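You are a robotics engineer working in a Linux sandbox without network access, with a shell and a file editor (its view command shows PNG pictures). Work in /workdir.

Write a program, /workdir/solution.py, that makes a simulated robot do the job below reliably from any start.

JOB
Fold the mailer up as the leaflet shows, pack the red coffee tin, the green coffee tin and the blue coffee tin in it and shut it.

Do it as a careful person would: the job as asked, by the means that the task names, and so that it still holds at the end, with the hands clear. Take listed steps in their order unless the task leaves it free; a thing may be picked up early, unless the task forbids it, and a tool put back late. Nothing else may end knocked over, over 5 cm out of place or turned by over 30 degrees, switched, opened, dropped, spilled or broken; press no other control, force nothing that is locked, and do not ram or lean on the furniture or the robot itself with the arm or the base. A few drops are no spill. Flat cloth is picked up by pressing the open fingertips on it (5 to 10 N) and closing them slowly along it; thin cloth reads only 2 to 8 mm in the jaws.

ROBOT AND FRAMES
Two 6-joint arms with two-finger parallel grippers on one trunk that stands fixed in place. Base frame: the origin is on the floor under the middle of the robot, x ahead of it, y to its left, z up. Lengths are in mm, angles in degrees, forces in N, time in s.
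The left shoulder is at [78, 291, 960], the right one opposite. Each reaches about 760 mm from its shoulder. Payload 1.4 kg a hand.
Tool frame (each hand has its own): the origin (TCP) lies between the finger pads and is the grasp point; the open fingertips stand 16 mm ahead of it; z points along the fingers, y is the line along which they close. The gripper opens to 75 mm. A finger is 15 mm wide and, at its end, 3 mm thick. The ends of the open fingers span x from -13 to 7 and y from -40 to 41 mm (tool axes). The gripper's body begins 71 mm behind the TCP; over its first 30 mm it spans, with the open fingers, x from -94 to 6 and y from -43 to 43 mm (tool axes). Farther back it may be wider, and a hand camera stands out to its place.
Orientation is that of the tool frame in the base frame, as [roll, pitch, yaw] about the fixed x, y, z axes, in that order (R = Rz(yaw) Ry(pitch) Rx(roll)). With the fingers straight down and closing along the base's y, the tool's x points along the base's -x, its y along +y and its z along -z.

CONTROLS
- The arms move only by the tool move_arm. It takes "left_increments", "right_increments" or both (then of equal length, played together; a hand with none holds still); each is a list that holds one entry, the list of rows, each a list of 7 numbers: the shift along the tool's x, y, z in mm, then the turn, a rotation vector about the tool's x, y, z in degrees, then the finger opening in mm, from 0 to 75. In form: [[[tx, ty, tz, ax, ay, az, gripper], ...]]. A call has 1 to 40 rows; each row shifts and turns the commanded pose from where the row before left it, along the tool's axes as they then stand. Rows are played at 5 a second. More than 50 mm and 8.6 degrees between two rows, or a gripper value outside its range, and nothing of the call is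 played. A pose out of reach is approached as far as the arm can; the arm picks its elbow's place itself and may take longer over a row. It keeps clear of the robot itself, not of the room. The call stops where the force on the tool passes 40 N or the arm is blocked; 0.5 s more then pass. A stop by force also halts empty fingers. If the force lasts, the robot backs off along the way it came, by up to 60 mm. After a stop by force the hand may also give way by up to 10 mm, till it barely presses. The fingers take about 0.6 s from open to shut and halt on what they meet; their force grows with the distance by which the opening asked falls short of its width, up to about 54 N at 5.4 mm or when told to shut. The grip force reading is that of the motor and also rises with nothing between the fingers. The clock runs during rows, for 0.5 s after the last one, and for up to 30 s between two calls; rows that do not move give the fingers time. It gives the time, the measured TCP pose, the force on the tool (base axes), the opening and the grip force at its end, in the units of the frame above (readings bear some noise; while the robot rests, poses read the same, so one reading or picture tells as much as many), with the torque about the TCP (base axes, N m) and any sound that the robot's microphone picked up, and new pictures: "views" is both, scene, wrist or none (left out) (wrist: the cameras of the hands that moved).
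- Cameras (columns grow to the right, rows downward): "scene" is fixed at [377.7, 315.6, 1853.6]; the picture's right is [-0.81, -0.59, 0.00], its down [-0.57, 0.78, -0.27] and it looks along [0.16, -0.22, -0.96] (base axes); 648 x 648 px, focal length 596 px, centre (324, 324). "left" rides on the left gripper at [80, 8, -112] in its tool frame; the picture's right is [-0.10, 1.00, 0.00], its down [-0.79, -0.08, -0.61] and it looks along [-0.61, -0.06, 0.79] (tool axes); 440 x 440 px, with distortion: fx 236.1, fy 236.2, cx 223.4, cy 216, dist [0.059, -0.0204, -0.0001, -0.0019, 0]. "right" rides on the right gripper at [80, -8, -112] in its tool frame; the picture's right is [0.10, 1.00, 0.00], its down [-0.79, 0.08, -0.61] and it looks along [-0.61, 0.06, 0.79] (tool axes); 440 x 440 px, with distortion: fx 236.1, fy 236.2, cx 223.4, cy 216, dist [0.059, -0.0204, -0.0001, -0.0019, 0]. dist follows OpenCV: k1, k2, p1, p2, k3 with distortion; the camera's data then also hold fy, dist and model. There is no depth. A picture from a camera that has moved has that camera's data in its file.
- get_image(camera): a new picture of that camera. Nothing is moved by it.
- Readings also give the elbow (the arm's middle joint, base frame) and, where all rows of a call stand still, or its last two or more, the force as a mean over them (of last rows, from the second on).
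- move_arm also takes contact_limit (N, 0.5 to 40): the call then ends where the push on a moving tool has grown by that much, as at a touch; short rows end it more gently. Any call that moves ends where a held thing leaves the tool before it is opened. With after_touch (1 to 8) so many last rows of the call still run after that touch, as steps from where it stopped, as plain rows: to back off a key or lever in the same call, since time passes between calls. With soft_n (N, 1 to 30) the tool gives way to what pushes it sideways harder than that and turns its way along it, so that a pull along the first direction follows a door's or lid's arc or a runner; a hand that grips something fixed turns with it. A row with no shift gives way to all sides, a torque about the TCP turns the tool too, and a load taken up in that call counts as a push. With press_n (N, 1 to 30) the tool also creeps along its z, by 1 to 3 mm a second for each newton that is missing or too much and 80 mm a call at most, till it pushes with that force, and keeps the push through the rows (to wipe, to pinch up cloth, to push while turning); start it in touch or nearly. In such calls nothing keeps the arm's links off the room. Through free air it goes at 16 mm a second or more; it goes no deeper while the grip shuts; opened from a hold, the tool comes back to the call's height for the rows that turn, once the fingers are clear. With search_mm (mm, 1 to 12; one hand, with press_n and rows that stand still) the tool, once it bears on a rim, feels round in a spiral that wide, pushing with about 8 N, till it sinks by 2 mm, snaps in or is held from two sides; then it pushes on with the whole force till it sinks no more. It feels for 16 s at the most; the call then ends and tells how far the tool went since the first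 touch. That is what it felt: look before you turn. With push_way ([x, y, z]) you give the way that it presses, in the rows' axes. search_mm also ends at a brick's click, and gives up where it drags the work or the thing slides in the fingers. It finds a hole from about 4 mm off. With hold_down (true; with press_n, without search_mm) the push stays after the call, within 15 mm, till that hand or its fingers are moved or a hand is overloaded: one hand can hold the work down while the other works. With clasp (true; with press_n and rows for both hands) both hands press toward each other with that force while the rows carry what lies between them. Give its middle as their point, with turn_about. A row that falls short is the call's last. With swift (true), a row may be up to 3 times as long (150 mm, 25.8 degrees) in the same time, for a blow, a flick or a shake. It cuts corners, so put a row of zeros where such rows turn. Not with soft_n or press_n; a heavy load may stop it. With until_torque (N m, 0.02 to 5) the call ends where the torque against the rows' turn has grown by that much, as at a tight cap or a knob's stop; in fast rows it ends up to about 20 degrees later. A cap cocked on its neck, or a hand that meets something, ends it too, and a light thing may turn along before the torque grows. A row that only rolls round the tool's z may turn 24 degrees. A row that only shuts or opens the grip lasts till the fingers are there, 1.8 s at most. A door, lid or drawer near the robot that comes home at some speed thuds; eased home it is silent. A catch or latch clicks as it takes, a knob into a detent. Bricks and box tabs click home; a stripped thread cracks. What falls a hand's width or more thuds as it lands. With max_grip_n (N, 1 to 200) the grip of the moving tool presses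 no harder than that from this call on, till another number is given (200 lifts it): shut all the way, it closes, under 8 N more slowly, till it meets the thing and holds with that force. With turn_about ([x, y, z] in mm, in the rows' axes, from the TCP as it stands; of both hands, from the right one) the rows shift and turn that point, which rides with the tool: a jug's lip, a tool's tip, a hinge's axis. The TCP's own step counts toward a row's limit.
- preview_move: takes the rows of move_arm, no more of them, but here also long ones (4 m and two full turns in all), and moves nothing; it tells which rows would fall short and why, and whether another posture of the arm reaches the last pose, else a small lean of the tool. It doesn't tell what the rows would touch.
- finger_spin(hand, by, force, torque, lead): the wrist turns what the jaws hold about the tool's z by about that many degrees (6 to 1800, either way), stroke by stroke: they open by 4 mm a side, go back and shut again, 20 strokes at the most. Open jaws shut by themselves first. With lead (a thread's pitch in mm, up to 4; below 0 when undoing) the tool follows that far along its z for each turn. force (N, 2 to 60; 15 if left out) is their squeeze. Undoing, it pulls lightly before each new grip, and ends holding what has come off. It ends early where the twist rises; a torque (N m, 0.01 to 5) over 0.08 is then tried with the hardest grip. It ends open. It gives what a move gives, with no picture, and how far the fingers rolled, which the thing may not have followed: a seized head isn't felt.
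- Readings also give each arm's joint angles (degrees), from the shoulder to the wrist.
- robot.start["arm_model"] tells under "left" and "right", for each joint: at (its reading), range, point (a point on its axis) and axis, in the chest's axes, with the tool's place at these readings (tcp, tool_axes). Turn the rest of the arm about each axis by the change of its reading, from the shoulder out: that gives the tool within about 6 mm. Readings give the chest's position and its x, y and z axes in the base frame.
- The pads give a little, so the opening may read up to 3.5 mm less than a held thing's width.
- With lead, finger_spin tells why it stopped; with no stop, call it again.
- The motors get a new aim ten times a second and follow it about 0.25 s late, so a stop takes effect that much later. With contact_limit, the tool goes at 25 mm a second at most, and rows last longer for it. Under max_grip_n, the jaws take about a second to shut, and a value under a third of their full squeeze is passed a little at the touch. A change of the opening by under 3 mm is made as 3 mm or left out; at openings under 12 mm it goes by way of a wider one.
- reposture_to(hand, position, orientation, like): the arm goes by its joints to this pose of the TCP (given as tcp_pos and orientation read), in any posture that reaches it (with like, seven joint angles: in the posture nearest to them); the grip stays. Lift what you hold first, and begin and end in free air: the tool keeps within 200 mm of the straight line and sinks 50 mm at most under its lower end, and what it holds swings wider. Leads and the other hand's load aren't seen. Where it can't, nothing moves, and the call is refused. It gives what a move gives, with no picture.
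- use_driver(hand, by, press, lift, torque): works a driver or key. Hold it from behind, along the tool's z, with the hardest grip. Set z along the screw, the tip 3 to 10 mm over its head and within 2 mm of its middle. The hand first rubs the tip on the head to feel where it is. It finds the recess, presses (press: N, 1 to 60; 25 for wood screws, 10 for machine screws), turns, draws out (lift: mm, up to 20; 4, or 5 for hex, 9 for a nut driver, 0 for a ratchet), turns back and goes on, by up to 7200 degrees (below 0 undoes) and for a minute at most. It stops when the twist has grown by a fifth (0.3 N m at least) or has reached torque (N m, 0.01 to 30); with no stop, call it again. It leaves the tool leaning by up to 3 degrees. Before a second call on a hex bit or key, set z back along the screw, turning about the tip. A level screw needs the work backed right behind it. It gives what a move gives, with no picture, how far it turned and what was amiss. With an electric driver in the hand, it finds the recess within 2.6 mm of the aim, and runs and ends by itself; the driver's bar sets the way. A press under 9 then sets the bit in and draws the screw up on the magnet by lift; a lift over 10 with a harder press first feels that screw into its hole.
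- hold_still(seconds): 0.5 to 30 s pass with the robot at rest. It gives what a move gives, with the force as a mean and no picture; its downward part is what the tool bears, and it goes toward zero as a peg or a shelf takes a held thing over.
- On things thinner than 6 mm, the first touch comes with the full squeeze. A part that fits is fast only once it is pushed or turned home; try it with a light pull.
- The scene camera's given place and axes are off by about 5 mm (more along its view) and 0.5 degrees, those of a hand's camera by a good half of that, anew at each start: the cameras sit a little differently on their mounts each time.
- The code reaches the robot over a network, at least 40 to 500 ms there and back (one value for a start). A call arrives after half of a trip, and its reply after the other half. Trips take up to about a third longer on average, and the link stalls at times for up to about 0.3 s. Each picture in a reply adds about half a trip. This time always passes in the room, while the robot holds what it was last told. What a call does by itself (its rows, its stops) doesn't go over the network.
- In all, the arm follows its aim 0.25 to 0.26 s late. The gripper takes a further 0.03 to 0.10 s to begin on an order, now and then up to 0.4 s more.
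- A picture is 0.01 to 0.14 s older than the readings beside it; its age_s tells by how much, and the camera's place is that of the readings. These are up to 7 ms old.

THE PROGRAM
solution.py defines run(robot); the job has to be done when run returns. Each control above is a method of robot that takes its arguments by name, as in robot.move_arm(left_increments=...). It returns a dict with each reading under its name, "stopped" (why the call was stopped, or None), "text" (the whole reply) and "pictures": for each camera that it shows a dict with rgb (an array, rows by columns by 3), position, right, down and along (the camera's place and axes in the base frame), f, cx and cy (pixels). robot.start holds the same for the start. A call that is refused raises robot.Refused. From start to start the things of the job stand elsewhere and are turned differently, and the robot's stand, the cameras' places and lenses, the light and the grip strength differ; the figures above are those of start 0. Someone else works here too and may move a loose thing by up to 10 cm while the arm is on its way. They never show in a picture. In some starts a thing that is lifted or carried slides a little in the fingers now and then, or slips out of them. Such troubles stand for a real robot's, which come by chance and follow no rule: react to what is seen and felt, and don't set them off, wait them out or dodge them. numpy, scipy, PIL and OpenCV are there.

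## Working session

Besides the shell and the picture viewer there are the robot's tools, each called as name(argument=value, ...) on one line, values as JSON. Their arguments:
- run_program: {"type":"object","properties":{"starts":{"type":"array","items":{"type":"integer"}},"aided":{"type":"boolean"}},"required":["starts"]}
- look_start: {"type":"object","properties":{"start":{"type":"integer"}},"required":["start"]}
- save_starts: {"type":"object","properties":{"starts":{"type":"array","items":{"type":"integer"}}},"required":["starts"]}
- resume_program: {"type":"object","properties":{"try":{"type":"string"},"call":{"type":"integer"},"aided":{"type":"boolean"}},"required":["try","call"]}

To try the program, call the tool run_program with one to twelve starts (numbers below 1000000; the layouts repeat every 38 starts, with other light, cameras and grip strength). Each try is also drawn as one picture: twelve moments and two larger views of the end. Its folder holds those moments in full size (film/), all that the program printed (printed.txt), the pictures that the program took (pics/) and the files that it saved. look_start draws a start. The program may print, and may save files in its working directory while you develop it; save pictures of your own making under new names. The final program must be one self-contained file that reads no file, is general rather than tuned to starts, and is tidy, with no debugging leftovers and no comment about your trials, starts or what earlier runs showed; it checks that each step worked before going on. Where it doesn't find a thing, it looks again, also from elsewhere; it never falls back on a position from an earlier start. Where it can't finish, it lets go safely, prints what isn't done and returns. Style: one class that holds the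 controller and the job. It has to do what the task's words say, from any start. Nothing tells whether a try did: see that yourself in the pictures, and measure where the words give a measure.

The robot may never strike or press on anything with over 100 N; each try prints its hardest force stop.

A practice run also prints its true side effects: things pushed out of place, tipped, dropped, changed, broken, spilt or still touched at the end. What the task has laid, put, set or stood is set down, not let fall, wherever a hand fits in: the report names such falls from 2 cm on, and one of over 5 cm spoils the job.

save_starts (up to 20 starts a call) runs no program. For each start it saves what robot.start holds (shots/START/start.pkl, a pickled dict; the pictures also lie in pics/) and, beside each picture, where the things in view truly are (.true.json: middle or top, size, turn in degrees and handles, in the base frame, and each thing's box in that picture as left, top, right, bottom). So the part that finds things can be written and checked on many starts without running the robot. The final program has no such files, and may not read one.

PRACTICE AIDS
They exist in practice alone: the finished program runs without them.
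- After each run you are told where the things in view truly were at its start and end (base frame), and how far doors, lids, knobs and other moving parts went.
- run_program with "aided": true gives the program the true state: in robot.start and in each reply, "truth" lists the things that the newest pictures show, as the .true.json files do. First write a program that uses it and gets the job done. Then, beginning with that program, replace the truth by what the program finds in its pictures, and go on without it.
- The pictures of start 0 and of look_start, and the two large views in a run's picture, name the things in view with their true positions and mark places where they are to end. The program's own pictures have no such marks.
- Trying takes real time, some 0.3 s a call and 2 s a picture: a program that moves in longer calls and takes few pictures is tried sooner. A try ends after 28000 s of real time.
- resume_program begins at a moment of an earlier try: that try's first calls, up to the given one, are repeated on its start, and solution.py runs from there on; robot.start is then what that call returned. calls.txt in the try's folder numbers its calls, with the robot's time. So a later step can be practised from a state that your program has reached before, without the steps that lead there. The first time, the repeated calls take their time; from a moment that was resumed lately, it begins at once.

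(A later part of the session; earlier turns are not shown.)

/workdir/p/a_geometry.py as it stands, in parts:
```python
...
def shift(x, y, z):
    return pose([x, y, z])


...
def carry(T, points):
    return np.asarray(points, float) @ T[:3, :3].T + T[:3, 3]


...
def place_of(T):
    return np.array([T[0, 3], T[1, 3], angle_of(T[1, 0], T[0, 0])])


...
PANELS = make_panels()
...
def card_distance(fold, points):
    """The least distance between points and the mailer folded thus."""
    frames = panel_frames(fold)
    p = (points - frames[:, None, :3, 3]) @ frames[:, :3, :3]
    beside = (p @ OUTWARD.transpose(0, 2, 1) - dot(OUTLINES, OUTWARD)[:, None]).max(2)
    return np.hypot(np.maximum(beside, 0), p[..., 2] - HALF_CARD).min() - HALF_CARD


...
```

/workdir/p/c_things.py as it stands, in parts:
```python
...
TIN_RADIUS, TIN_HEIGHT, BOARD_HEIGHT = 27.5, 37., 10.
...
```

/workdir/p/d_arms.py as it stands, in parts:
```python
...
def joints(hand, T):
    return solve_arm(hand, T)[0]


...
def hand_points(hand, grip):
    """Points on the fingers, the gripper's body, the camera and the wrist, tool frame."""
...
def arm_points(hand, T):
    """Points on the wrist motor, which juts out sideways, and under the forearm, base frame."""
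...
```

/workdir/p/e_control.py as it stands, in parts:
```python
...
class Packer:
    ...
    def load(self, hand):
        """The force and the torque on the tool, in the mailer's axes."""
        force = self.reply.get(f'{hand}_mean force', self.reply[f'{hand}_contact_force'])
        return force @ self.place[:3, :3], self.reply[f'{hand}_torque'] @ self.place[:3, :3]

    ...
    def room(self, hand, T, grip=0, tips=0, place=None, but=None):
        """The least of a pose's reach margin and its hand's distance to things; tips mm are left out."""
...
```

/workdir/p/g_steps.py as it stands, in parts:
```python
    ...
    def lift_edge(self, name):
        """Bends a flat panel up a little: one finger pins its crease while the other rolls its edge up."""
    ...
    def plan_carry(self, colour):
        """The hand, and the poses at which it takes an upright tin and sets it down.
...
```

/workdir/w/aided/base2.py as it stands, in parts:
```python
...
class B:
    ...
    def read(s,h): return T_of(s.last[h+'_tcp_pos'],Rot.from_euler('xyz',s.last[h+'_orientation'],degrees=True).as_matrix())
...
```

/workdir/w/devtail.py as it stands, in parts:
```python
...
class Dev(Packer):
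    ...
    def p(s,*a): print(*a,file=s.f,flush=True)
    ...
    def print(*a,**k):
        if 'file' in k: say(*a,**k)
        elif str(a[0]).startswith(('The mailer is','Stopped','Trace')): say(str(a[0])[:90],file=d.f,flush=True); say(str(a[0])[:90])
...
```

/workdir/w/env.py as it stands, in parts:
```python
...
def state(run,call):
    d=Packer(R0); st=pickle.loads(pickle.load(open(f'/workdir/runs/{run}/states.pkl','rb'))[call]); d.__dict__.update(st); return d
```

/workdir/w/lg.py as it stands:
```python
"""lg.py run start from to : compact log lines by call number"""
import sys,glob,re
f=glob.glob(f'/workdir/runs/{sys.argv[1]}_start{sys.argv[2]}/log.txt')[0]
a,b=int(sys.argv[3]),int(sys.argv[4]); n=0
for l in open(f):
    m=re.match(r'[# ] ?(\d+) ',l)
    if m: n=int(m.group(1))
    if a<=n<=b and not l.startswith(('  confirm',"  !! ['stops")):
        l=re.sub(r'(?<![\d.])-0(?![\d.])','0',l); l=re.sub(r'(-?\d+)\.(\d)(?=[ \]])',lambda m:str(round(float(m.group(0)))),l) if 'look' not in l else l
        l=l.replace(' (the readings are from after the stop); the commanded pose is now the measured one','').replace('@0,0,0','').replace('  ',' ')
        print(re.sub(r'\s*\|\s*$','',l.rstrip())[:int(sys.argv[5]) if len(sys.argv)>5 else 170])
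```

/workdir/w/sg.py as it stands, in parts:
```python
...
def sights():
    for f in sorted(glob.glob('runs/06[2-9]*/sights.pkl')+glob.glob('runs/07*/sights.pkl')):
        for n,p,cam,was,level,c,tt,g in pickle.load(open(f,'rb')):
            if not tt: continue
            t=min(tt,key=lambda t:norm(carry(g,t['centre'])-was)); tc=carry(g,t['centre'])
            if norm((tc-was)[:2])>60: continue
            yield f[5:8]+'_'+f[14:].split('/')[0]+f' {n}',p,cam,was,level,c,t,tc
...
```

```bash
cd /workdir && python3 w/lg.py 064 59 478 561 230; sed -n 120,137p p/d_arms.py; sed -n 1,20p p/e_control.py
```

```text
# 484 look t=1353 [334 215 -71] moved [5.3 1.7 -0.2] agree 0.48/147 0.53/182 | @-1,0,-1 WRONG LFE:93/86 cpu 6
== lock the left side
 station [380 90 -90]
 487 slide:14 l [44 -66 46] e [-1 0 1] F [0 0 0] w30 | @-1,0,-1
 488 slide:15 l [45 -66 46] e [0 0 1] F [0 0 0] w3 | @-1,2,0
 489 slide:16 l [150 -76 46] e [-4 0 0] F [-3 -1 2] w3 | @126,2,-18 FW=90
 490 slide:18 l [153 -74 103] e [0 2 -2] F [0 0 -2] w30 | @126,2,-18
# 494 look t=1385 [379 97 -89] moved [-6.7 -1.4 1.3] agree 0.55/119 | @0,-1,0 WRONG L:6/-1 cpu 2
 498 pin:5 r [37 4 17] e [2 -1 3] F [1 -2 2] w0 | @0,-1,0
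 499 pin:6 r [37 3 1] e [2 -2 -2] F [-1 0 24] w0 | @0,-1,0
 500 push_wing_back:9 l [-140 90 132] e [-2 -2 -3] F [0 -5 0] w0 | @0,0,-1 BW=85 L=-5 LWG=-19
 501 push_wing_back:10 l [-158 6 135] e [0 1 0] F [-1 2 -1] w0 | @0,0,-1 BW=88 L=-1 LWG=-3
 503 crease_top:14 l [-248 -21 5] e [0 1 1] F [0 0 1] w0 | @0,0,-1
 504 crease_top:16 l [-239 -23 3] e [-2 -1 -1] F [-5 -1 1] w0 | @0,0,-1
 505 crease_top:17 l [-209 -23 60] e [4 -1 2] F [-1 1 -2] w0 | @0,0,-1 LIW=31 LOW=15 LWT=9
 506 crease_top:18 l [-112 -21 79] e [-1 1 -2] F [-3 2 0] w0 | @0,0,-1 LFE=90 LIW=22 LOW=88 LWT=4
 507 crease_top:20 l [-211 -54 112] e [1 1 0] F [-2 1 -1] w75 | @0,0,-1 LIW=18 LOW=42 LWT=1
 508 crease_top:21 l [-148 -45 47] e [2 0 1] F [0 1 1] w30 | @0,0,-1 LFE=87
 509 crease_top:22 l [-150 -45 46] e [0 0 -1] F [0 0 0] w2 | @0,0,-1 LIW=4 LOW=50 LWT=-4
 510 crease_top:24 l [-157 -45 39] e [2 0 1] F [-1 -1 6] w4 | @0,0,-1 LIW=1 LOW=38 LWT=70
 511 crease_top:26 l [-157 -44 42] e [-1 1 0] F [0 3 0] w2 | @0,0,-1 LIW=0 LOW=41 LWT=41
 512 crease_top:27 l [-172 -56 133] e [0 -1 -2] F [0 0 -2] w44 | @0,0,-1 LIW=9 LWT=35
 514 roll_side:29 l [-103 -21 81] e [1 1 0] F [0 1 0] w40 | @0,0,-1 LBE=89 LFE=89 LIW=13 LOW=86 LWT=40
 515 roll_side:30 l [-90 -23 73] e [0 -1 0] F [-1 2 2] w37 | @0,0,-1 LIW=20 LOW=90 LWT=57
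 517 go:41 l [-91 -22 58] e [-2 0 -3] F [0 0 3] w31 | @2,1,-1 LIW=24 LOW=88 LWT=98
 517 roll_side:31 l [-91 -22 58] e [-2 0 -3] F [0 0 3] w31 | @2,1,-1
 518 roll_side:35 l [-82 -19 28] e [2 3 1] F [-1 0 3] w23 | @2,1,-1 LIW=62
 519 roll_side:36 l [-97 -18 29] e [8 4 -1] F [-1 0 -2] w20 | @2,1,0,tilt1 LIW=70 LWT=93
 520 roll_side:39 l [-105 -24 29] e [0 -2 -1] F [-3 -2 6] w12 | @-3,-2,0 LIW=104 LOW=90 LWT=70
 521 roll_side:39 l [-109 -23 28] e [-4 -2 -2] F [-2 -1 1] w9 | @-5,0,1 LWT=76
 522 roll_side:40 l [-109 -23 28] e [-4 -2 -2] F [-2 1 4] w9 | @-5,0,1
 523 roll_side:43 l [-110 -23 25] e [-5 -2 -4] F [-1 1 19] w9 click, click | @-5,0,1 LIW=100 LWT=80
 524 roll_side:44 l [-109 -23 25] e [-4 -2 -1] F [-2 -3 5] w9 | @-5,0,1
 525 roll_side:50 l [-107 -23 25] e [-2 -1 -1] F [0 0 1] w34 | @-5,0,1
 526 roll_side:52 l [-135 -67 120] e [0 0 -2] F [0 -3 -1] w34 | @-5,0,1
# 532 look t=1491 [379 101 -87] moved [-4.8 0.3 1.2] agree 0.73/146 | @0,-1,0 cpu 1
== pack the red tin
 station [390 70 -90]
 535 slide:14 l [44 -66 45] e [-1 0 0] F [0 0 1] w30 | @0,-1,0
 536 slide:15 l [45 -67 44] e [0 0 -1] F [0 0 0] w3 | @0,-1,0
 537 slide:16 l [74 -58 45] e [0 1 0] F [-2 -2 0] w3 | @30,10,-2
 538 slide:18 l [73 -59 102] e [0 0 -2] F [0 0 -1] w30 | @30,10,-2
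# 542 look t=1517 [392 72 -90] moved [-2.0 1.9 0.0] agree 0.70/155 | @0,-2,0 cpu 1
#  tins {'red': array([480, -116, 787]), 'blue': array([297, -166, 787]), 'green': array([388, -142, 787])} {} [(array([194, 88, 28]), 0), (array([218, -3.7, 28]), 0), (array([241, -95, 28]), 0)]
 plan right lean 20 [188 88 36] [-53 -14 28] room 16 9
 tin seen [481 -127 787] off [1 -11 0] lid [0 0 1] true [-1 5 -19] 0
 544 pack:12 r [170 121 50] e [-26 32 29] F [8 5 28] w74 | @-8,-4,0 BW=90 L=-12 RWG=-6
 545 pack:13 r [193 94 24] e [-3 5 2] F [1 0 17] w0 | @-58,-43,-6,tilt89 L=-2 RWG=0
 !! check: the red tin was missed
 546 let_go:13 l [-396 -166 301] e [0 -1 0] F [0 1 3] w30 | @-58,-43,-6,tilt89
 547 let_go:13 r [212 92 118] e [0 0 -2] F [0 0 0] w0 | @-58,-43,-6,tilt89
# 559 look t=1559 [392 72 -90] moved [-0.0 0.0 0.0] agree 0.28/16 0.29/15 0.37/17 | @-58,-43,-6,tilt89 LWG=3 cpu 9
 560 let_go:13 l [-309 -108 301] e [-1 1 0] F [0 -1 -2] w30 | @-58,-43,-6,tilt89
 561 let_go:13 r [454 -111 301] e [0 -1 -1] F [1 2 2] w0 | @-58,-43,-6,tilt89
Stopped: the mailer was lost from sight. Not done: pack the red tin, pack the green tin, p
# end 561 pack the red tin


def across_jaws(hand, lean, yaw=0, ahead=0):
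    """Leaning in from the hand's own side, camera toward the robot, jaws closing across the mailer."""
    s = SIDE[hand]
    return rot(X, ahead) @ rot(Z, -s * yaw) @ axes([-s * sin(lean), 0, -cos(lean)], -Y)


def along_jaws(hand, lean, ahead=0, yaw=0):
    """Leaning in from the hand's own side, camera outward, jaws closing from front to back."""
    s = SIDE[hand]
    return rot(Z, -s * yaw) @ rot(X, ahead) @ axes([-s * sin(lean), 0, -cos(lean)], s * X)


def leaning(azimuth, lean, spin=0):
    """Leaning out along an azimuth with the camera behind, then spun about the fingers."""
    return rot(Z, azimuth) @ axes([sin(lean), 0, -cos(lean)], -X) @ rot(Z, spin)


# ---------------------------------------------------------------- the controller and the job

SPOTS = {'red': (-56, -14), 'green': (56, -14), 'blue': (0, 7)}   # where the tins go in the mailer
# The edges that are lifted first: x, y, how much wider than the panel the jaws open, and how far they roll.
EDGES = {'right inner': (238, 0, 10.5, 39), 'front': (-55, -128.7, 8, 42),
         'left inner': (-238, 0, 10.5, 39), 'left wing': (-150, 195, 9.5, 42)}
EARS = [name for name in NAMES if name.endswith('ear')]
TRIES = 7
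PARKS = (45, 70, 20, -50)   # how far an arm may be swung outward to clear the view
LOCKED = {'wall': 90, 'top': 81, 'inner': 98, 'front ear': 90, 'back ear': 90}
SLIGHT = {'lid': 20, 'tuck': 12, 'left wing': 10, 'right wing': 10}   # less than this springs back
SHUT = {'lid': 90, 'tuck': 89}
STATIONS = np.array([(x, y, yaw) for x in range(330, 491, 10) for y in range(0, 301, 10)
                     for yaw in range(-110, -54, 5)], float)


class Packer:
    """Looks, does the first step that is still to be done, and looks again.
```

```bash
cd /workdir && cat w/env.py; ls runs/064_start59/ runs/064_start59/film; grep -n "" runs/064_start59/calls.txt | sed -n 540,548p | cut -c1-300; ls runs/064_start59/pics | tail -12
```

```text
import glob,pickle,sys
exec(''.join(open(f).read() for f in sorted(glob.glob('/workdir/p/[a-g]_*.py'))))
np.set_printoptions(formatter={'float':lambda x:f'{x:.0f}'},linewidth=200)
class R0:
    start=pickle.load(open('/workdir/shots/0/start.pkl','rb'))
def state(run,call):
    d=Packer(R0); st=pickle.loads(pickle.load(open(f'/workdir/runs/{run}/states.pkl','rb'))[call]); d.__dict__.update(st); return d
runs/064_start59/:
calls.txt
film
film.png
log.txt
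looks.pkl
pics
printed.txt
shots.pkl
sights.pkl
solution.py
states.pkl

runs/064_start59/film:
00_0s.png
01_806s.png
02_1276s.png
03_1313s.png
04_1366s.png
05_1417s.png
06_1442s.png
07_1459s.png
08_1471s.png
09_1477s.png
10_1544s.png
11_1567s.png
540:540 1516.1 s reposture_to
541:541 1517.0 s reposture_to
542:542 1517.2 s get_image
543:543 1524.3 s move_arm
544:544 1527.2 s move_arm
545:545 1531.9 s move_arm
546:546 1534.0 s move_arm
547:547 1536.7 s move_arm
548:548 1541.9 s move_arm
560_scene.json
560_scene.png
568_scene.json
568_scene.png
569_right.json
569_right.png
577_scene.json
577_scene.png
581_scene.json
581_scene.png
585_scene.json
585_scene.png
```

```bash
cd /workdir && cat > w/t59.py <<'E'
exec(open('w/env.py').read())
d=state('064_start59',542)
print(d.fold, d.offsets)
h,take,put=d.plan_carry('red')
print(h,take[:3,3],np.round(take[:3,:3],2).tolist(), joints(h,d.place@take))
take[:3,3]=carry(inv(d.place),[481,-127,787])-(TIN_HEIGHT/2-7)*Z
print(take[:3,3])
for z in (0,25,50,70,85):
    T=shift(0,0,z)@take
    P=hand_points(h,75); near=carry(T,P); A=carry(inv(d.place),arm_points(h,d.place@T))
    dist=[card_distance(d.fold,p[None]) for p in near]; i=np.argmin(dist)
    da=[card_distance(d.fold,p[None]) for p in A]; j=np.argmin(da)
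    print(z,d.room(h,T,75,12,but='red'),P[i],near[i],dist[i],'arm',j,A[j],da[j])
s=pickle.load(open('runs/064_start59/sights.pkl','rb'))[-1]
import PIL.Image as I
I.fromarray(s[1]['rgb']).resize((880,880)).save('w/m.png')
E
python3 w/t59.py
```

```text
{'front': 89.3, 'back': 89.3, 'lid': np.float64(0.055794934455816854), 'tuck': 0.0, 'left front ear': 90, 'left back ear': 90, 'left wall': 90, 'left top': 81, 'left inner': 98, 'left wing': 0.0, 'right front ear': 90, 'right back ear': 90, 'right wall': 90, 'right top': 81, 'right inner': 98, 'right wing': 0.0} {'left': array([-0, -0, 0, -5, -4, 1]), 'right': array([-1, 1, -0, -1, -1, -1])}
right [188 88 36] [[0.94, -0.03, -0.34], [-0.03, -1.0, 0.01], [-0.34, 0.0, -0.94]] [22 48 83 41 18 -65]
[199 89 36]
0 18.520038997228763 [-90 43 -49] [131 48 112] 18.520038997228742 arm 7 [178 131 194] 69.8349374287596
25 18.801120561221435 [-90 43 -49] [131 48 137] 18.801120561221413 arm 7 [178 131 219] 83.84495378558945
50 19.082202125214106 [-90 43 -49] [131 48 162] 19.082202125214085 arm 0 [171 125 264] 90.9889110289311
70 19.626289671229657 [-68 43 -42] [148 47 168] 19.62628967122966 arm 7 [178 131 264] 99.61003249554086
85 21.572644586314155 [-55 43 -35] [159 47 172] 21.572644586314134 arm 7 [178 131 279] 105.77480807218603
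```

View /workdir/w/m.png

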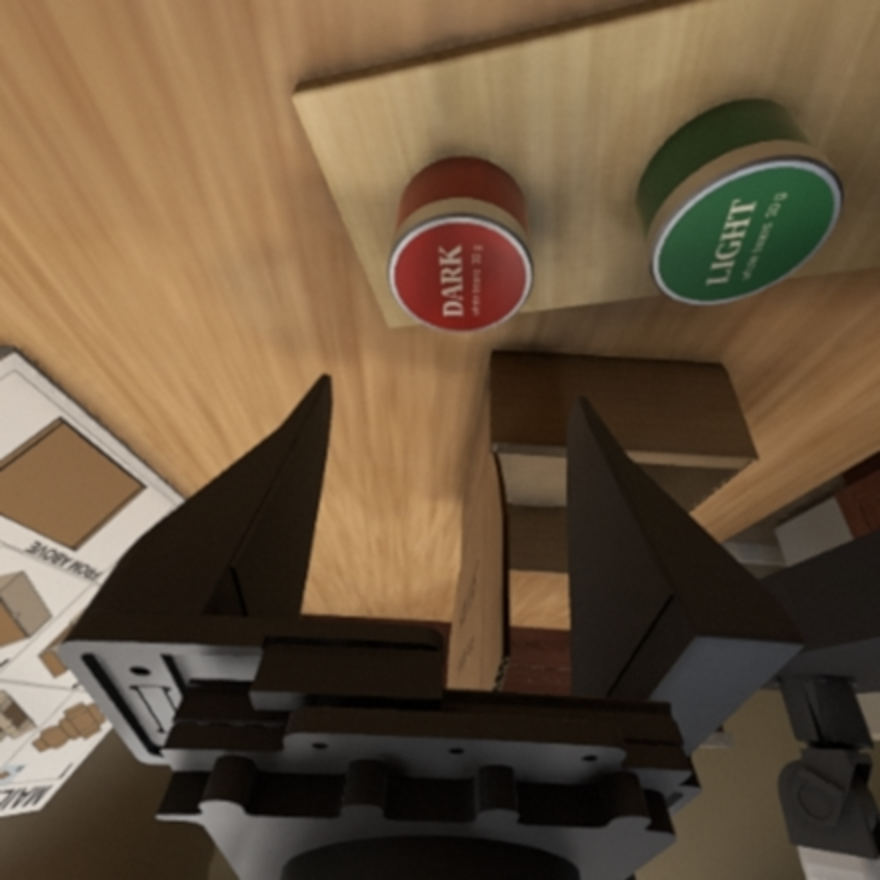

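```bash
cd /workdir && python3 w/lg.py 064 41 170 190 330 | head -24; echo; python3 w/lg.py 064 74 163 180 330 | head -20; for s in 41 66 68 74; do echo "-- $s"; grep -B4 -A4 "!!.*out of reach" runs/064_start$s/log.txt | cut -c1-330; done
```

```text
# 174 look t=469 [403 201 -75] moved [-0.2 0.3 0.0] agree 0.65/222 | BW=93 L=2 cpu 4
== raise the front wall
 !! check: stopped in row 4 (left hand): the arm was blocked; the commanded pose is now the measured one
 178 pin:5 l [-47 46 55] e [0 0 0] F [1 3 -1] w0 | BW=87
 179 let_go:13 l [-85 18 120] e [1 0 0] F [-1 1 -2] w0
# 183 look t=499 [403 201 -75] moved [0.1 -0.1 -0.0] agree 0.69/210 |  cpu 3
== raise the front wall
 187 pin:5 l [-56 22 14] e [-1 0 0] F [0 -1 1] w0
 188 pin:6 l [-56 19 1] e [-1 -3 -2] F [1 2 22] w0
 189 raise_front:14 r [80 -139 8] e [1 -1 1] F [-1 0 1] w0
 190 raise_front:16 r [82 -127 6] e [3 0 0] F [2 -7 2] w0 | @0,1,1

# 167 look t=430 [399 212 -75] moved [-0.2 0.2 0.1] agree 0.70/271 | @0,1,0 BW=92 L=1 cpu 4
== raise the front wall
 !! check: stopped in row 4 (left hand): the arm was blocked (forearm on something outside); the commanded pose is now the measured one
 171 pin:5 l [-54 17 65] e [0 0 0] F [1 0 -1] w0 | @0,1,0
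 172 let_go:13 l [-91 -6 132] e [-1 -2 -2] F [2 0 -1] w0 | @0,1,0
# 176 look t=459 [399 212 -75] moved [-0.0 -0.0 -0.0] agree 0.78/278 | @0,1,0 cpu 3
== raise the front wall
 180 pin:5 l [-55 22 15] e [0 0 1] F [0 -1 2] w0 | @0,1,0 BW=89
-- 41
 341 roll_side:43 r [105 -20 25] e [0.1 1.8 -4.6] F [-0.1 0.1 18] w9 click, click | @-0,2,-1 BW=88 FW=88 RIW=100 RWT=81
 342 roll_side:44 r [105 -19 26] e [-0.2 2.3 0.5] F [3.3 -2.7 0.9] w9  | @-0,2,-1
 343 roll_side:50 r [106 -21 24] e [1.1 0.6 -1.5] F [0.2 -0.3 0.7] w34  | @-0,2,-1
 344 roll_side:52 r [136 -68 118] e [0.9 -0.5 -3.2] F [-3.1 2.9 -0.4] w34  | @-0,2,-1
  !! check: out of reach
 346 unpin:3 l [-140 -18 163] e [0.0 0.0 0.0] F [0.0 -2.1 0.1] w0  | @-0,2,-1
  !! ['left hand out of reach, approached as far as the arm can: row 9 (row 9: joint 6 at its end (1 is at the shoulder); short by 7.0 mm and 0.0 degrees)', 'stops so far: 1']
 347 let_go:13 l [-140 -18 242] e [-0.5 -0.2 -1.3] F [0.4 0.5 -0.6] w0  | @-0,2,-1
# 351 look t=1005 [400 198 -86] moved [0.7 4.2 -1.1] agree 0.62/165 | @-1,-2,0 WRONG LBE:97/87 cpu 2
== lock the left side
  station [380 80 -90]
-- 66
  !! check: out of reach
 12 travel:2 l [-118 -114 210] e [0.0 0.0 0.0] F [-1.0 -0.9 -0.1] w75  | @-3,-2,1
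  !! ["left hand out of reach, approached as far as the arm can: row 16 (row 16: the arm would meet the robot's body; short by 17.0 mm and 5.0 degrees)"]
# 41 look t=122 [370 219 -64] moved [-0.0 0.0 -0.0] agree 0.85/291 | @-3,-2,1  cpu 1
# arms good 9 L [-0.1 -0.4 1.1 0.5 2.7 -0.1] R [1.2 0.7 -0.4 -0.7 -0.8 1.9] mounts [-0.8 -0.8 -5.5 0.3 -0.2 0.1] [1.5 -0.8 -0.1 0.1 0.1 0.1] place [-10 -4.3 2.2] cpu 11
# gauge [-7.3 -2.3 1.2]
# tins {'blue': array([333, -136, 787]), 'green': array([428, -130, 787]), 'red': array([525, -120, 787])} leaflet True
--
 341 roll_side:43 r [108 -24 25] e [2.8 -1.9 -4.5] F [0.3 -0.5 19] w9 click, click | @5,-1,-1 BW=88 RIW=100 RWT=80
 342 roll_side:44 r [107 -23 26] e [2.4 -1.2 0.4] F [2.9 -2.0 0.2] w9  | @4,-1,-1
 343 roll_side:50 r [107 -22 25] e [2.0 -0.8 -0.8] F [2.3 -2.3 0.9] w34  | @4,-1,-1
 344 roll_side:52 r [136 -68 121] e [1.3 -0.5 -0.7] F [-3.6 2.4 0.6] w34  | @4,-1,-1
  !! check: out of reach
 346 unpin:3 l [-137 -18 162] e [0.0 0.0 0.0] F [0.8 -0.5 -1.4] w0  | @4,-1,-1
  !! ['left hand out of reach, approached as far as the arm can: row 10 (row 10: joint 6 at its end (1 is at the shoulder); short by 8.0 mm and 0.0 degrees)']
 347 let_go:13 l [-137 -18 243] e [0.3 0.6 1.0] F [0.2 0.1 -1.5] w0  | @4,-1,-1
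# 351 look t=1041 [372 206 -80] moved [3.9 -1.3 -0.7] agree 0.72/252 | @0,0,-0  cpu 2
== lock the left side
  station [370 100 -85]
-- 68
 367 roll_side:43 r [108 -22 26] e [3.0 -0.5 -3.8] F [0.7 -0.3 20] w9 click, click | @2,1,-2 BW=88 RIW=100 RWT=80
 368 roll_side:44 r [107 -22 26] e [2.0 -0.7 0.2] F [2.9 -4.4 3.6] w9  | @2,1,-2
 369 roll_side:50 r [107 -22 26] e [2.0 -0.7 0.8] F [0.5 -0.2 0.9] w34  | @2,1,-2
 370 roll_side:52 r [132 -67 120] e [-2.7 0.2 -1.3] F [-2.2 2.4 -0.9] w34  | @2,1,-2
  !! check: out of reach
 372 unpin:3 l [-139 -24 157] e [0.0 0.0 0.0] F [2.2 -0.7 -1.7] w0  | @2,1,-2
  !! ['left hand out of reach, approached as far as the arm can: row 10 (row 10: joint 6 at its end (1 is at the shoulder); short by 4.0 mm and 0.0 degrees)']
 373 let_go:13 l [-139 -26 237] e [0.2 -1.8 0.2] F [1.4 0.8 -1.0] w0  | @2,1,-2
# 377 look t=1064 [333 218 -71] moved [1.3 0.2 -1.1] agree 0.76/275 | @0,1,-0  cpu 2
== lock the left side
  station [360 100 -95]
-- 74
  !! check: out of reach
 13 travel:2 l [-86 -88 154] e [0.0 0.0 0.0] F [0.0 0.6 0.5] w75  | @21,-7,0
  !! ["left hand out of reach, approached as far as the arm can: row 11 (row 11: the arm would meet the robot's body; short by 10.0 mm and 7.0 degrees)"]
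# 41 look t=110 [346 294 -70] moved [0.0 0.0 0.0] agree 0.85/316 | @21,-7,-0  cpu 1
# arms good 10 L [2.2 -0.1 0.5 0.8 -1.0 -1.2] R [1.9 0.0 0.1 -2.4 -1.4 2.1] mounts [1.1 0.8 0.7 0.2 -0.0 -0.0] [0.4 -1.3 0.4 0.2 -0.0 -0.0] place [12 -9.4 2.1] cpu 11
# gauge [-9.5 -2.8 2.1]
# tins {'red': array([422, -144, 787]), 'blue': array([584, -50, 787]), 'green': array([504, -96, 787])} leaflet True
--
 343 roll_side:43 r [109 -23 23] e [4.4 -1.7 -6.6] F [-0.0 -0.1 22] w9 click, click | @2,2,-1 BW=88 RIW=100 RWT=80
 344 roll_side:44 r [108 -21 26] e [3.3 0.8 0.1] F [-1.8 2.1 7.1] w9  | @2,2,-1
 345 roll_side:50 r [109 -23 22] e [3.6 -1.3 -3.8] F [-0.0 0.1 2.2] w34  | @2,2,-1
 346 roll_side:52 r [133 -67 117] e [-1.5 0.1 -4.7] F [-2.0 1.2 -1.8] w34  | @2,2,-1
  !! check: out of reach
 348 unpin:3 l [-138 -20 160] e [0.0 0.0 0.0] F [1.2 -1.0 -1.2] w0  | @3,3,-1
  !! ['left hand out of reach, approached as far as the arm can: row 10 (row 10: joint 6 at its end (1 is at the shoulder); short by 8.0 mm and 0.0 degrees)', 'stops so far: 1']
 349 let_go:13 l [-137 -18 239] e [0.1 1.9 -0.8] F [-0.0 -0.1 -1.2] w0  | @3,3,-1
# 353 look t=991 [334 220 -71] moved [1.4 1.9 -1.0] agree 0.75/278 | @1,1,0  cpu 2
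== lock the left side
  station [380 70 -90]
```

```bash
cd /workdir && python3 w/lg.py 064 54 64 150 200; echo;  python3 w/lg.py 064 39 68 100 200
```

```text
# 66 look t=195 [374 139 -98] moved [-0.2 0.0 -0.0] agree 0.86/287 |  cpu 1
== lift the front edge
 69 lift_edge:22 l [-51 -101 14] e [0 -1 0] F [-1 0 1] w71
 70 lift_edge:23 l [-55 -137 0] e [0 -1 0] F [-2 -1 13] w71
 71 lift_edge:26 l [-58 -69 3] e [-3 -2 -2] F [0 2 21] w70
 72 lift_edge:26 l [-60 -69 1] e [-3 -1 -1] F [-1 2 24] w70
 73 lift_edge:26 l [-60 -68 1] e [0 1 1] F [-3 -1 25] w70
 74 lift_edge:30 l [-61 -64 1] e [0 1 1] F [-2 -6 27] w64
 75 lift_edge:36 l [-65 -42 -12] e [-4 25 -12] F [-2 2 22] w0 | @0,-1,0
 76 lift_edge:39 l [-53 -93 30] e [1 -2 3] F [0 3 -1] w70 | @1,-3,0
 77 lift_edge:40 l [-54 -91 61] e [1 0 -1] F [0 3 -2] w70 | @1,-3,0
 !! check: the edge slipped from the fingers
 78 let_go:13 l [-55 -85 110] e [-1 1 0] F [0 3 0] w70 | @1,-3,0
 79 let_go:13 r [620 -61 302] e [0 0 1] F [0 1 1] w0 | @1,-3,0
# 83 look t=229 [371 138 -98] moved [0.7 -2.7 0.4] agree 0.86/282 |  cpu 2
== lift the front edge
 86 lift_edge:22 l [-63 -103 14] e [1 -1 1] F [0 0 0] w70
 87 lift_edge:23 l [-65 -137 0] e [-1 -2 0] F [-2 1 11] w70
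 88 lift_edge:26 l [-67 -71 3] e [-2 -2 -2] F [0 4 23] w69
 89 lift_edge:26 l [-69 -72 2] e [-2 0 0] F [-1 2 24] w69
 90 lift_edge:26 l [-71 -71 1] e [-2 0 0] F [0 2 22] w69
 91 lift_edge:26 l [-71 -70 0] e [0 2 0] F [-1 -2 26] w69
 92 lift_edge:30 l [-72 -66 1] e [-1 1 0] F [-1 -5 26] w63
 93 lift_edge:36 l [-74 -50 -8] e [-2 19 -9] F [-3 3 22] w11
 94 lift_edge:39 l [-68 -95 28] e [1 -2 2] F [-1 2 -1] w68 | @1,-3,0
 95 lift_edge:40 l [-69 -92 59] e [1 0 -1] F [0 0 0] w68 | @1,-3,0
 !! check: the edge slipped from the fingers
 96 let_go:13 l [-70 -87 107] e [-1 0 -1] F [-1 -1 -1] w68 | @1,-3,0
 97 let_go:13 r [620 -62 301] e [0 1 0] F [0 2 2] w0 | @1,-3,0
# 101 look t=264 [368 138 -97] moved [0.7 -2.7 0.3] agree 0.86/283 | @0,-1,-1 cpu 2
== lift the front edge
 104 lift_edge:22 l [-45 -101 13] e [1 0 0] F [0 -1 1] w71 | @0,-1,-1
 105 lift_edge:23 l [-46 -135 0] e [0 0 0] F [-2 -1 11] w71 | @0,-1,-1
 106 lift_edge:26 l [-48 -68 4] e [-3 -3 -2] F [-1 3 21] w70 | @0,-1,-1
 107 lift_edge:26 l [-51 -68 3] e [-3 0 0] F [1 2 20] w70 | @0,-1,-1
 108 lift_edge:26 l [-53 -67 1] e [-2 1 0] F [0 4 18] w70 | @0,-1,-1
 109 lift_edge:26 l [-53 -68 1] e [0 0 0] F [0 0 24] w70 | @0,-1,-1
 110 lift_edge:30 l [-54 -64 0] e [-1 0 0] F [0 -7 26] w66 | @0,-2,0
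 111 lift_edge:36 l [-54 -55 -4] e [0 11 -4] F [0 -3 25] w29 | @0,-2,0 FW=9
 112 lift_edge:39 l [-50 -93 30] e [0 -2 2] F [0 2 0] w70 | @0,-3,0
 113 lift_edge:40 l [-50 -89 61] e [1 2 -1] F [0 0 -1] w70 | @0,-3,0
 !! check: the edge slipped from the fingers
 114 let_go:13 l [-48 -83 109] e [1 2 -1] F [1 2 0] w70 | @0,-3,0
 115 let_go:13 r [618 -63 300] e [0 1 -1] F [0 2 2] w0 | @0,-3,0
# 119 look t=299 [366 138 -97] moved [0.6 -2.3 0.3] agree 0.85/293 |  cpu 2
== lift the front edge
 122 lift_edge:22 l [-55 -102 15] e [0 0 2] F [0 0 1] w70
 123 lift_edge:23 l [-57 -137 -1] e [-2 -1 -1] F [-3 0 9] w70
 124 lift_edge:26 l [-59 -72 3] e [-2 -3 -1] F [-1 2 18] w69
 125 lift_edge:26 l [-60 -73 2] e [-1 -1 0] F [0 2 22] w69
 126 lift_edge:26 l [-61 -73 1] e [-1 0 0] F [-2 3 21] w69
 127 lift_edge:26 l [-62 -73 0] e [-1 0 0] F [-1 2 24] w69
 !! check: stopped in row 5 (left hand): the force on the tool passed its limit at 40 N
 128 lift_edge:30 l [-61 -67 2] e [0 0 0] F [-1 -5 22] w60 | @0,-1,0
 129 let_go:13 l [-58 -103 98] e [0 0 -2] F [-1 2 0] w75 | @0,-1,0
 130 let_go:13 r [618 -66 300] e [1 -1 -1] F [0 1 2] w0 | @0,-1,0
# 134 look t=324 [365 138 -97] moved [0.1 -0.6 0.4] agree 0.85/293 | @0,-1,0 cpu 1
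== lift the front edge
 137 lift_edge:22 l [-64 -100 14] e [0 0 1] F [1 0 0] w70 | @0,-1,0
 138 lift_edge:23 l [-66 -137 -1] e [-2 -1 -1] F [-1 0 8] w70 | @0,-1,0
 139 lift_edge:26 l [-67 -70 3] e [-1 -3 -2] F [1 2 20] w70 | @0,-1,0
 140 lift_edge:26 l [-68 -70 1] e [-1 -1 0] F [1 4 23] w70 | @0,-1,0
 141 lift_edge:26 l [-69 -70 1] e [-1 0 1] F [1 2 20] w70 | @0,-1,0
 142 lift_edge:26 l [-69 -70 0] e [0 0 0] F [-1 0 25] w70 | @0,-1,0
 143 lift_edge:30 l [-69 -65 1] e [0 2 1] F [-1 -5 26] w61 | @0,-1,0
 144 lift_edge:36 l [-68 -74 8] e [1 -4 8] F [-2 -3 32] w59 | @0,-1,0 FW=51
 145 lift_edge:39 l [-66 -98 29] e [1 -5 3] F [0 2 0] w70 | @1,-1,0 FW=22
 146 lift_edge:40 l [-66 -92 59] e [1 1 -1] F [0 1 -2] w70 | @1,-1,0
# 150 look t=355 [364 138 -96] moved [0.3 -1.2 0.2] agree 0.84/288 | @1,0,-1 cpu 1
== lift the left inner edge

# 69 look t=202 [349 203 -90] moved [0.3 0.1 -0.0] agree 0.84/307 |  cpu 1
== lift the front edge
 72 lift_edge:22 l [-55 -99 12] e [0 2 -1] F [1 1 1] w70
 73 lift_edge:23 l [-55 -136 1] e [0 0 1] F [-1 2 21] w70
 74 lift_edge:26 l [-56 -68 6] e [-1 -2 0] F [2 2 14] w69
 75 lift_edge:26 l [-58 -68 5] e [-1 0 0] F [2 2 16] w69
 76 lift_edge:26 l [-59 -69 4] e [-1 -1 0] F [1 3 17] w69
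 77 lift_edge:26 l [-59 -68 3] e [0 0 0] F [-1 2 24] w69
 78 lift_edge:30 l [-58 -66 3] e [0 -1 0] F [-3 -8 28] w62 | @0,-1,0
 !! check: stopped in row 14 (left hand): the force on the tool passed its limit at 40 N
 79 lift_edge:36 l [-57 -72 5] e [0 0 0] F [-1 0 1] w58 | @1,0,0 FW=8
 80 let_go:13 l [-56 -70 109] e [0 4 -5] F [0 -2 0] w75 | @1,0,0
 81 let_go:13 r [667 -125 299] e [-1 1 -2] F [1 0 0] w0 | @1,0,0
# 85 look t=230 [350 202 -90] moved [0.2 0.4 0.0] agree 0.84/316 | @1,-1,0 WRONG FW:13/8 cpu 1
== lift the front edge
 88 lift_edge:22 l [-63 -99 14] e [1 3 1] F [1 1 1] w68 | @1,-1,0
 89 lift_edge:23 l [-64 -136 1] e [0 -1 1] F [-2 1 19] w68 | @1,-1,0
 90 lift_edge:26 l [-65 -69 6] e [-2 -1 0] F [2 3 16] w68 | @1,-1,0
 91 lift_edge:26 l [-66 -69 5] e [-1 0 0] F [2 2 16] w68 | @1,-1,0
 92 lift_edge:26 l [-67 -68 5] e [-1 0 0] F [0 2 17] w68 | @1,-1,0
 93 lift_edge:26 l [-67 -69 3] e [0 0 -1] F [-1 2 21] w68 | @1,-1,0
 94 lift_edge:30 l [-68 -67 3] e [-1 -2 0] F [0 -4 19] w61 | @1,-2,0
 95 lift_edge:36 l [-67 -75 8] e [0 -4 4] F [-1 -9 24] w59 | @1,-2,0 FW=50
 96 lift_edge:39 l [-65 -94 30] e [1 0 1] F [-1 -1 0] w68 | @1,-2,0 FW=21
 97 lift_edge:40 l [-66 -92 63] e [0 2 0] F [0 1 -2] w68 | @1,-2,0
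```

```bash
cd /workdir && cat w/le2.py; python3 w/le2.py 064 | cut -c1-200 | head -80
```

```text
import re,sys,glob
from collections import defaultdict
T=defaultdict(list)
for run in sys.argv[1:]:
  for f in sorted(glob.glob(f'/workdir/runs/{run}_start*/log.txt')):
    seen={}
    for blk in open(f).read().split('\n== ')[1:]:
        name=blk.split('\n')[0]
        if not name.startswith('lift'): continue
        a=seen[name]=seen.get(name,-1)+1
        ws=re.findall(r'lift_edge:(\d+).* e \[(.*?)\] F \[(.*?)\] w(\d+)',blk); w=[x[3] for x in ws if x[0]=='30']
        if w and 'out of reach' not in blk: T[name,a%2].append(w[0]+('S' if 'slipped' in blk else 'M' if 'missed' in blk else ''))
for k in sorted(T): print(k,*sorted(T[k]))
('lift the front edge', 0) 60 61 61 62 63 63 63 63 63S 64 64 64 64S 65S 66S 66S
('lift the front edge', 1) 60 60 60S 61 61S 63S
('lift the left inner edge', 0) 62 62 63 63 64 64 65 65 65 65 65 66
('lift the left wing edge', 0) 54 54 55 55 56 56 56 56 57 57 58 58
('lift the right inner edge', 0) 63 64 64 64 65 65 65 65 65 65 66 68
```

```bash
cd /workdir && python3 w/lg.py 064 59 100 200 160 | grep -v "let_go\|:39\|:40\|:22"
```

```text
# 102 look t=283 [360 189 -92] moved [0.9 -4.2 0.4] agree 0.78/188 |  cpu 2
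== lift the front edge
 station [370 190 -95]
 105 drag:21 l [-143 0 13] e [2 0 -1] F [-1 0 1] w0
 105 drag:21 r [142 1 15] e [-3 1 1] F [3 -3 2] w0
 107 drag:25 l [-146 32 3] e [0 16 0] F [0 -4 8] w0 | @-5,19,-3
 107 drag:25 r [140 11 3] e [-3 8 0] F [0 -2 12] w0 | @-5,19,-3
 108 drag:25 l [-147 33 2] e [0 17 0] F [-1 -1 11] w0 | @-5,19,-3
 108 drag:25 r [139 11 3] e [-4 8 0] F [4 -4 9] w0 | @-5,19,-3
 109 drag:33 l [-146 33 14] e [0 0 -1] F [1 0 -2] w0 | @-5,19,-3
 109 drag:33 r [140 11 13] e [1 0 -2] F [-1 1 -1] w0 | @-5,19,-3
 110 drag:34 l [-147 32 93] e [-1 -1 0] F [-1 0 -1] w0 | @-5,19,-3
 110 drag:34 r [140 10 90] e [1 -2 -4] F [3 -2 0] w0 | @-5,19,-3
# 114 look t=315 [379 193 -95] moved [-4.1 8.5 -0.1] agree 0.80/196 | @0,0,-1 cpu 1
 118 lift_edge:23 l [-65 -137 0] e [-1 -2 0] F [0 -1 13] w68 | @0,0,-1
 119 lift_edge:26 l [-65 -71 3] e [-1 -2 -2] F [-1 3 24] w67 | @0,0,-1
 120 lift_edge:26 l [-67 -71 1] e [-2 0 -1] F [-3 2 28] w67 | @0,0,-1
 121 lift_edge:26 l [-67 -70 0] e [0 1 0] F [-3 -3 29] w67 | @0,0,-1
 122 lift_edge:30 l [-68 -67 1] e [-1 1 1] F [-2 -6 29] w60 | @0,0,-1
 123 lift_edge:36 l [-69 -51 -9] e [-2 20 -9] F [-2 0 23] w8 | @0,-1,0
 !! check: the edge slipped from the fingers
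# 131 look t=351 [374 192 -94] moved [1.9 -4.9 0.7] agree 0.82/197 |  cpu 2
== lift the front edge
 135 lift_edge:23 l [-46 -136 0] e [0 -1 0] F [-1 1 9] w68
 136 lift_edge:26 l [-49 -66 4] e [-4 0 -2] F [2 4 16] w71
 137 lift_edge:26 l [-52 -65 2] e [-3 1 0] F [0 2 19] w71
 138 lift_edge:26 l [-52 -64 2] e [0 1 1] F [-1 -2 22] w71
 139 lift_edge:30 l [-52 -62 2] e [0 0 1] F [-3 -6 27] w65 | @-1,0,0
 140 lift_edge:36 l [-57 -39 -13] e [-5 25 -14] F [-2 3 23] w0 | @-1,-1,0
 !! check: the edge slipped from the fingers
# 148 look t=388 [369 189 -94] moved [3.0 -4.5 0.5] agree 0.79/183 | @-1,0,0 cpu 2
== lift the front edge
 152 lift_edge:23 l [-55 -138 0] e [0 -2 0] F [-4 0 13] w70 | @-1,0,0
 153 lift_edge:26 l [-57 -72 3] e [-2 -2 -2] F [-1 4 20] w69 | @-1,0,0
 154 lift_edge:26 l [-59 -71 2] e [-3 0 0] F [-2 3 24] w69 | @-1,0,0
 155 lift_edge:26 l [-60 -71 1] e [0 0 0] F [-2 1 25] w69 | @-1,0,0
 156 lift_edge:26 l [-59 -70 0] e [0 1 0] F [-5 -4 27] w69 | @-1,0,0
 157 lift_edge:30 l [-60 -67 0] e [-1 1 0] F [-2 -7 28] w61 | @-1,0,0
 158 lift_edge:36 l [-60 -47 -11] e [0 24 -11] F [-2 2 21] w1 | @-1,0,0
 !! check: the edge slipped from the fingers
# 166 look t=426 [365 189 -93] moved [0.4 -4.2 0.7] agree 0.79/178 | @0,0,-1 cpu 2
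== lift the front edge
 170 lift_edge:23 l [-67 -134 0] e [-3 1 0] F [0 0 10] w71 | @0,0,-1
 171 lift_edge:26 l [-69 -66 4] e [-1 -2 -1] F [2 5 16] w71 | @0,0,-1
 172 lift_edge:26 l [-70 -67 2] e [-1 0 -2] F [0 4 23] w71 | @0,0,-1
 173 lift_edge:26 l [-71 -67 0] e [-1 -1 -1] F [-2 2 25] w71 | @0,0,-1
 174 lift_edge:26 l [-72 -66 -1] e [-1 1 0] F [-2 -3 27] w71 | @0,0,-1
 175 lift_edge:30 l [-72 -65 -1] e [-1 -1 0] F [-3 -7 32] w66 | @0,0,-1
 176 lift_edge:36 l [-72 -62 1] e [-1 5 2] F [-2 0 29] w45 | @0,0,-1 FW=11
 !! check: the edge slipped from the fingers
# 184 look t=464 [361 188 -93] moved [1.7 -4.1 0.5] agree 0.81/208 | @-1,0,0 cpu 2
== lift the front edge
 station [370 190 -95]
 187 drag:21 l [-145 -1 14] e [0 -1 0] F [0 -1 2] w0 | @-1,0,0
 187 drag:21 r [145 1 15] e [0 1 1] F [0 0 2] w0 | @-1,0,0
 189 drag:25 l [-150 27 3] e [-3 12 0] F [0 -6 7] w0 | @-7,17,-3
 189 drag:25 r [139 11 3] e [-3 7 0] F [4 -3 11] w0 | @-7,17,-3
 190 drag:25 l [-151 27 2] e [-4 13 0] F [1 -3 9] w0 | @-7,18,-3
 190 drag:25 r [138 11 2] e [-4 7 0] F [4 -3 11] w0 | @-7,18,-3
 191 drag:33 l [-151 27 13] e [0 0 -2] F [0 0 -2] w0 | @-7,18,-3
 191 drag:33 r [138 11 13] e [0 0 -2] F [3 -4 0] w0 | @-7,18,-3
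 192 drag:34 l [-151 28 93] e [0 1 0] F [0 -1 -1] w0 | @-7,18,-3
 192 drag:34 r [140 11 92] e [1 0 -1] F [1 -1 0] w0 | @-7,18,-3
# 196 look t=496 [379 193 -96] moved [-4.1 8.2 -0.6] agree 0.82/219 | @0,1,0 cpu 1
 200 lift_edge:23 l [-46 -137 1] e [0 -1 1] F [-6 0 18] w68 | @0,1,0
```

```bash
cd /workdir && cat > w/le3.py <<'E'
exec(open('w/env.py').read())
import re
name=sys.argv[1]
for run in sys.argv[2:]:
  for f in sorted(glob.glob(f'/workdir/runs/{run}_start*/log.txt')):
    r=f.split('/')[-2]; txt=open(f).read(); sts=pickle.load(open(f'runs/{r}/states.pkl','rb'))
    out=[]
    for blk in txt.split('\n== ')[1:]:
        if not blk.startswith(f'lift the {name} edge'): continue
        m=re.search(r'(\d+) lift_edge:22 (\w)',blk); ws=re.findall(r'lift_edge:(\d+).* e \[(.*?)\] F \[(.*?)\] w(\d+)',blk); w=[x[3] for x in ws if x[0]=='30']
        if not m or not w: continue
        c=max(k for k in sts if k<int(m.group(1))); d=state(r,c); d.rehearsal=[]; d.attempt=d.attempts[f'lift the {name} edge']-(0 if 'station' not in blk else 1)
        d.lift_edge(name); h,_,T,g=d.rehearsal[2]
        ax=np.cross(PANELS[name].out,Z)
        ahead=np.degrees(np.arcsin(-T[2,0]))
        q=joints(h,d.place@T)
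        out.append(f"{h[0]} ah{ahead:.0f} x{np.sign(T[:3,0]@ax):.0f} q{q} n{sum(x[0]=='26' for x in ws)} w{w[0]}{'SLIP' if 'slipped' in blk else 'STOP' if '40 N' in blk else ''}")
    print(r,place_of(d.place),d.offsets[h],out[0],*[o.split(' ')[1]+o.split(']')[1] for o in out[1:]])
E
python3 w/le3.py front 064 063
```

```text
064_start39 [350 202 -90] [0 0 1 1 1 2] l ah-0 x-1 q[1 7 160 8 -0 -89] n4 w62STOP ah-0 n4 w61
064_start41 [390 183 -86] [1 0 0 1 1 0] l ah-0 x1 q[-29 19 143 14 3 57] n4 w64
064_start46 [363 152 -98] [-2 -0 -0 -3 2 0] l ah0 x-1 q[-9 13 153 10 0 -90] n4 w64
064_start47 [379 92 -93] [-4 -0 0 -3 1 1] l ah-5 x-1 q[-22 17 148 9 -3 -110] n1 w60
064_start50 [356 115 -96] [-1 0 -0 -2 1 1] l ah-0 x-1 q[-21 12 153 10 1 -105] n4 w64
064_start54 [365 138 -97] [-1 -0 1 -3 2 1] l ah-10 x-1 q[-5 17 150 8 -10 -87] n3 w64SLIP ah-5 n4 w63SLIP ah-5 n4 w66SLIP ah-0 n4 w60STOP ah0 n4 w61
064_start59 [379 193 -96] [-0 -0 0 -5 -4 1] l ah-5 x-1 q[4 12 155 8 -6 -84] n4 w63SLIP ah-10 n3 w60SLIP ah-15 n3 w65SLIP ah-10 n4 w61SLIP ah-5 n4 w66SLIP ah-20 n2 w60
064_start60 [362 131 -90] [-0 -0 1 -0 1 2] l ah-0 x1 q[-41 19 143 15 3 50] n4 w63
064_start64 [406 184 -75] [-2 0 -0 -3 -1 -0] l ah5 x1 q[-29 20 140 13 -0 46] n4 w61
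064_start66 [398 211 -76] [-0 -0 1 0 3 -0] l ah0 x1 q[-26 19 142 15 3 50] n4 w63
064_start68 [364 203 -98] [-0 -1 1 -4 1 -1] l ah-0 x-1 q[6 12 153 10 -1 -76] n3 w63
064_start74 [360 202 -83] [2 -0 1 1 -1 -1] l ah-0 x1 q[-29 14 151 11 3 54] n3 w63
063_start39 [358 278 -69] [0 0 1 1 1 2] l ah-0 x1 q[-16 11 154 10 3 53] n4 w68SLIP ah0 n4 w63
063_start40 [394 233 -71] [2 -1 1 -2 -2 -1] l ah0 x1 q[-24 18 143 15 3 47] n4 w65
063_start41 [401 202 -76] [1 0 0 1 1 0] l ah0 x1 q[-28 21 139 16 3 48] n4 w68SLIP ah-0 n3 w63
063_start47 [431 108 -81] [-4 0 -0 -3 1 1] l ah20 x1 q[-30 21 137 5 -12 49] n4 w65
063_start52 [404 153 -79] [-1 -0 1 -1 2 -1] l ah5 x1 q[-33 21 138 14 -0 46] n4 w65
063_start55 [380 252 -67] [-1 -0 1 0 3 0] l ah0 x1 q[-22 16 147 13 3 46] n4 w66SLIP ah-0 n4 w63
063_start59 [388 210 -66] [-0 -0 0 -5 -4 1] l ah-0 x1 q[-31 20 140 17 4 35] n4 w66
063_start64 [350 177 -80] [-2 0 0 -3 -1 -0] l ah-15 x1 q[-43 27 136 26 13 35] n3 w67SLIP ah-20 n1 w69
063_start65 [346 234 -77] [-1 0 0 -2 1 1] l ah-20 x1 q[-36 27 141 25 17 38] n2 w66SLIP ah-25 n1 w66
063_start66 [360 227 -62] [-0 -0 1 0 3 -0] l ah-0 x1 q[-32 17 146 15 4 31] n3 w67SLIP ah-0 n4 w63
063_start68 [341 215 -76] [-0 -1 1 -4 1 -1] l ah-25 x1 q[-42 33 133 32 18 31] n2 w67SLIP ah-30 n2 w69SLIP
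063_start74 [329 285 -68] [2 -0 0 1 -1 -1] l ah-20 x1 q[-28 25 145 23 17 38] n2 w70SLIP ah-25 n2 w66SLIP ah-25 n2 w69SLIP
```

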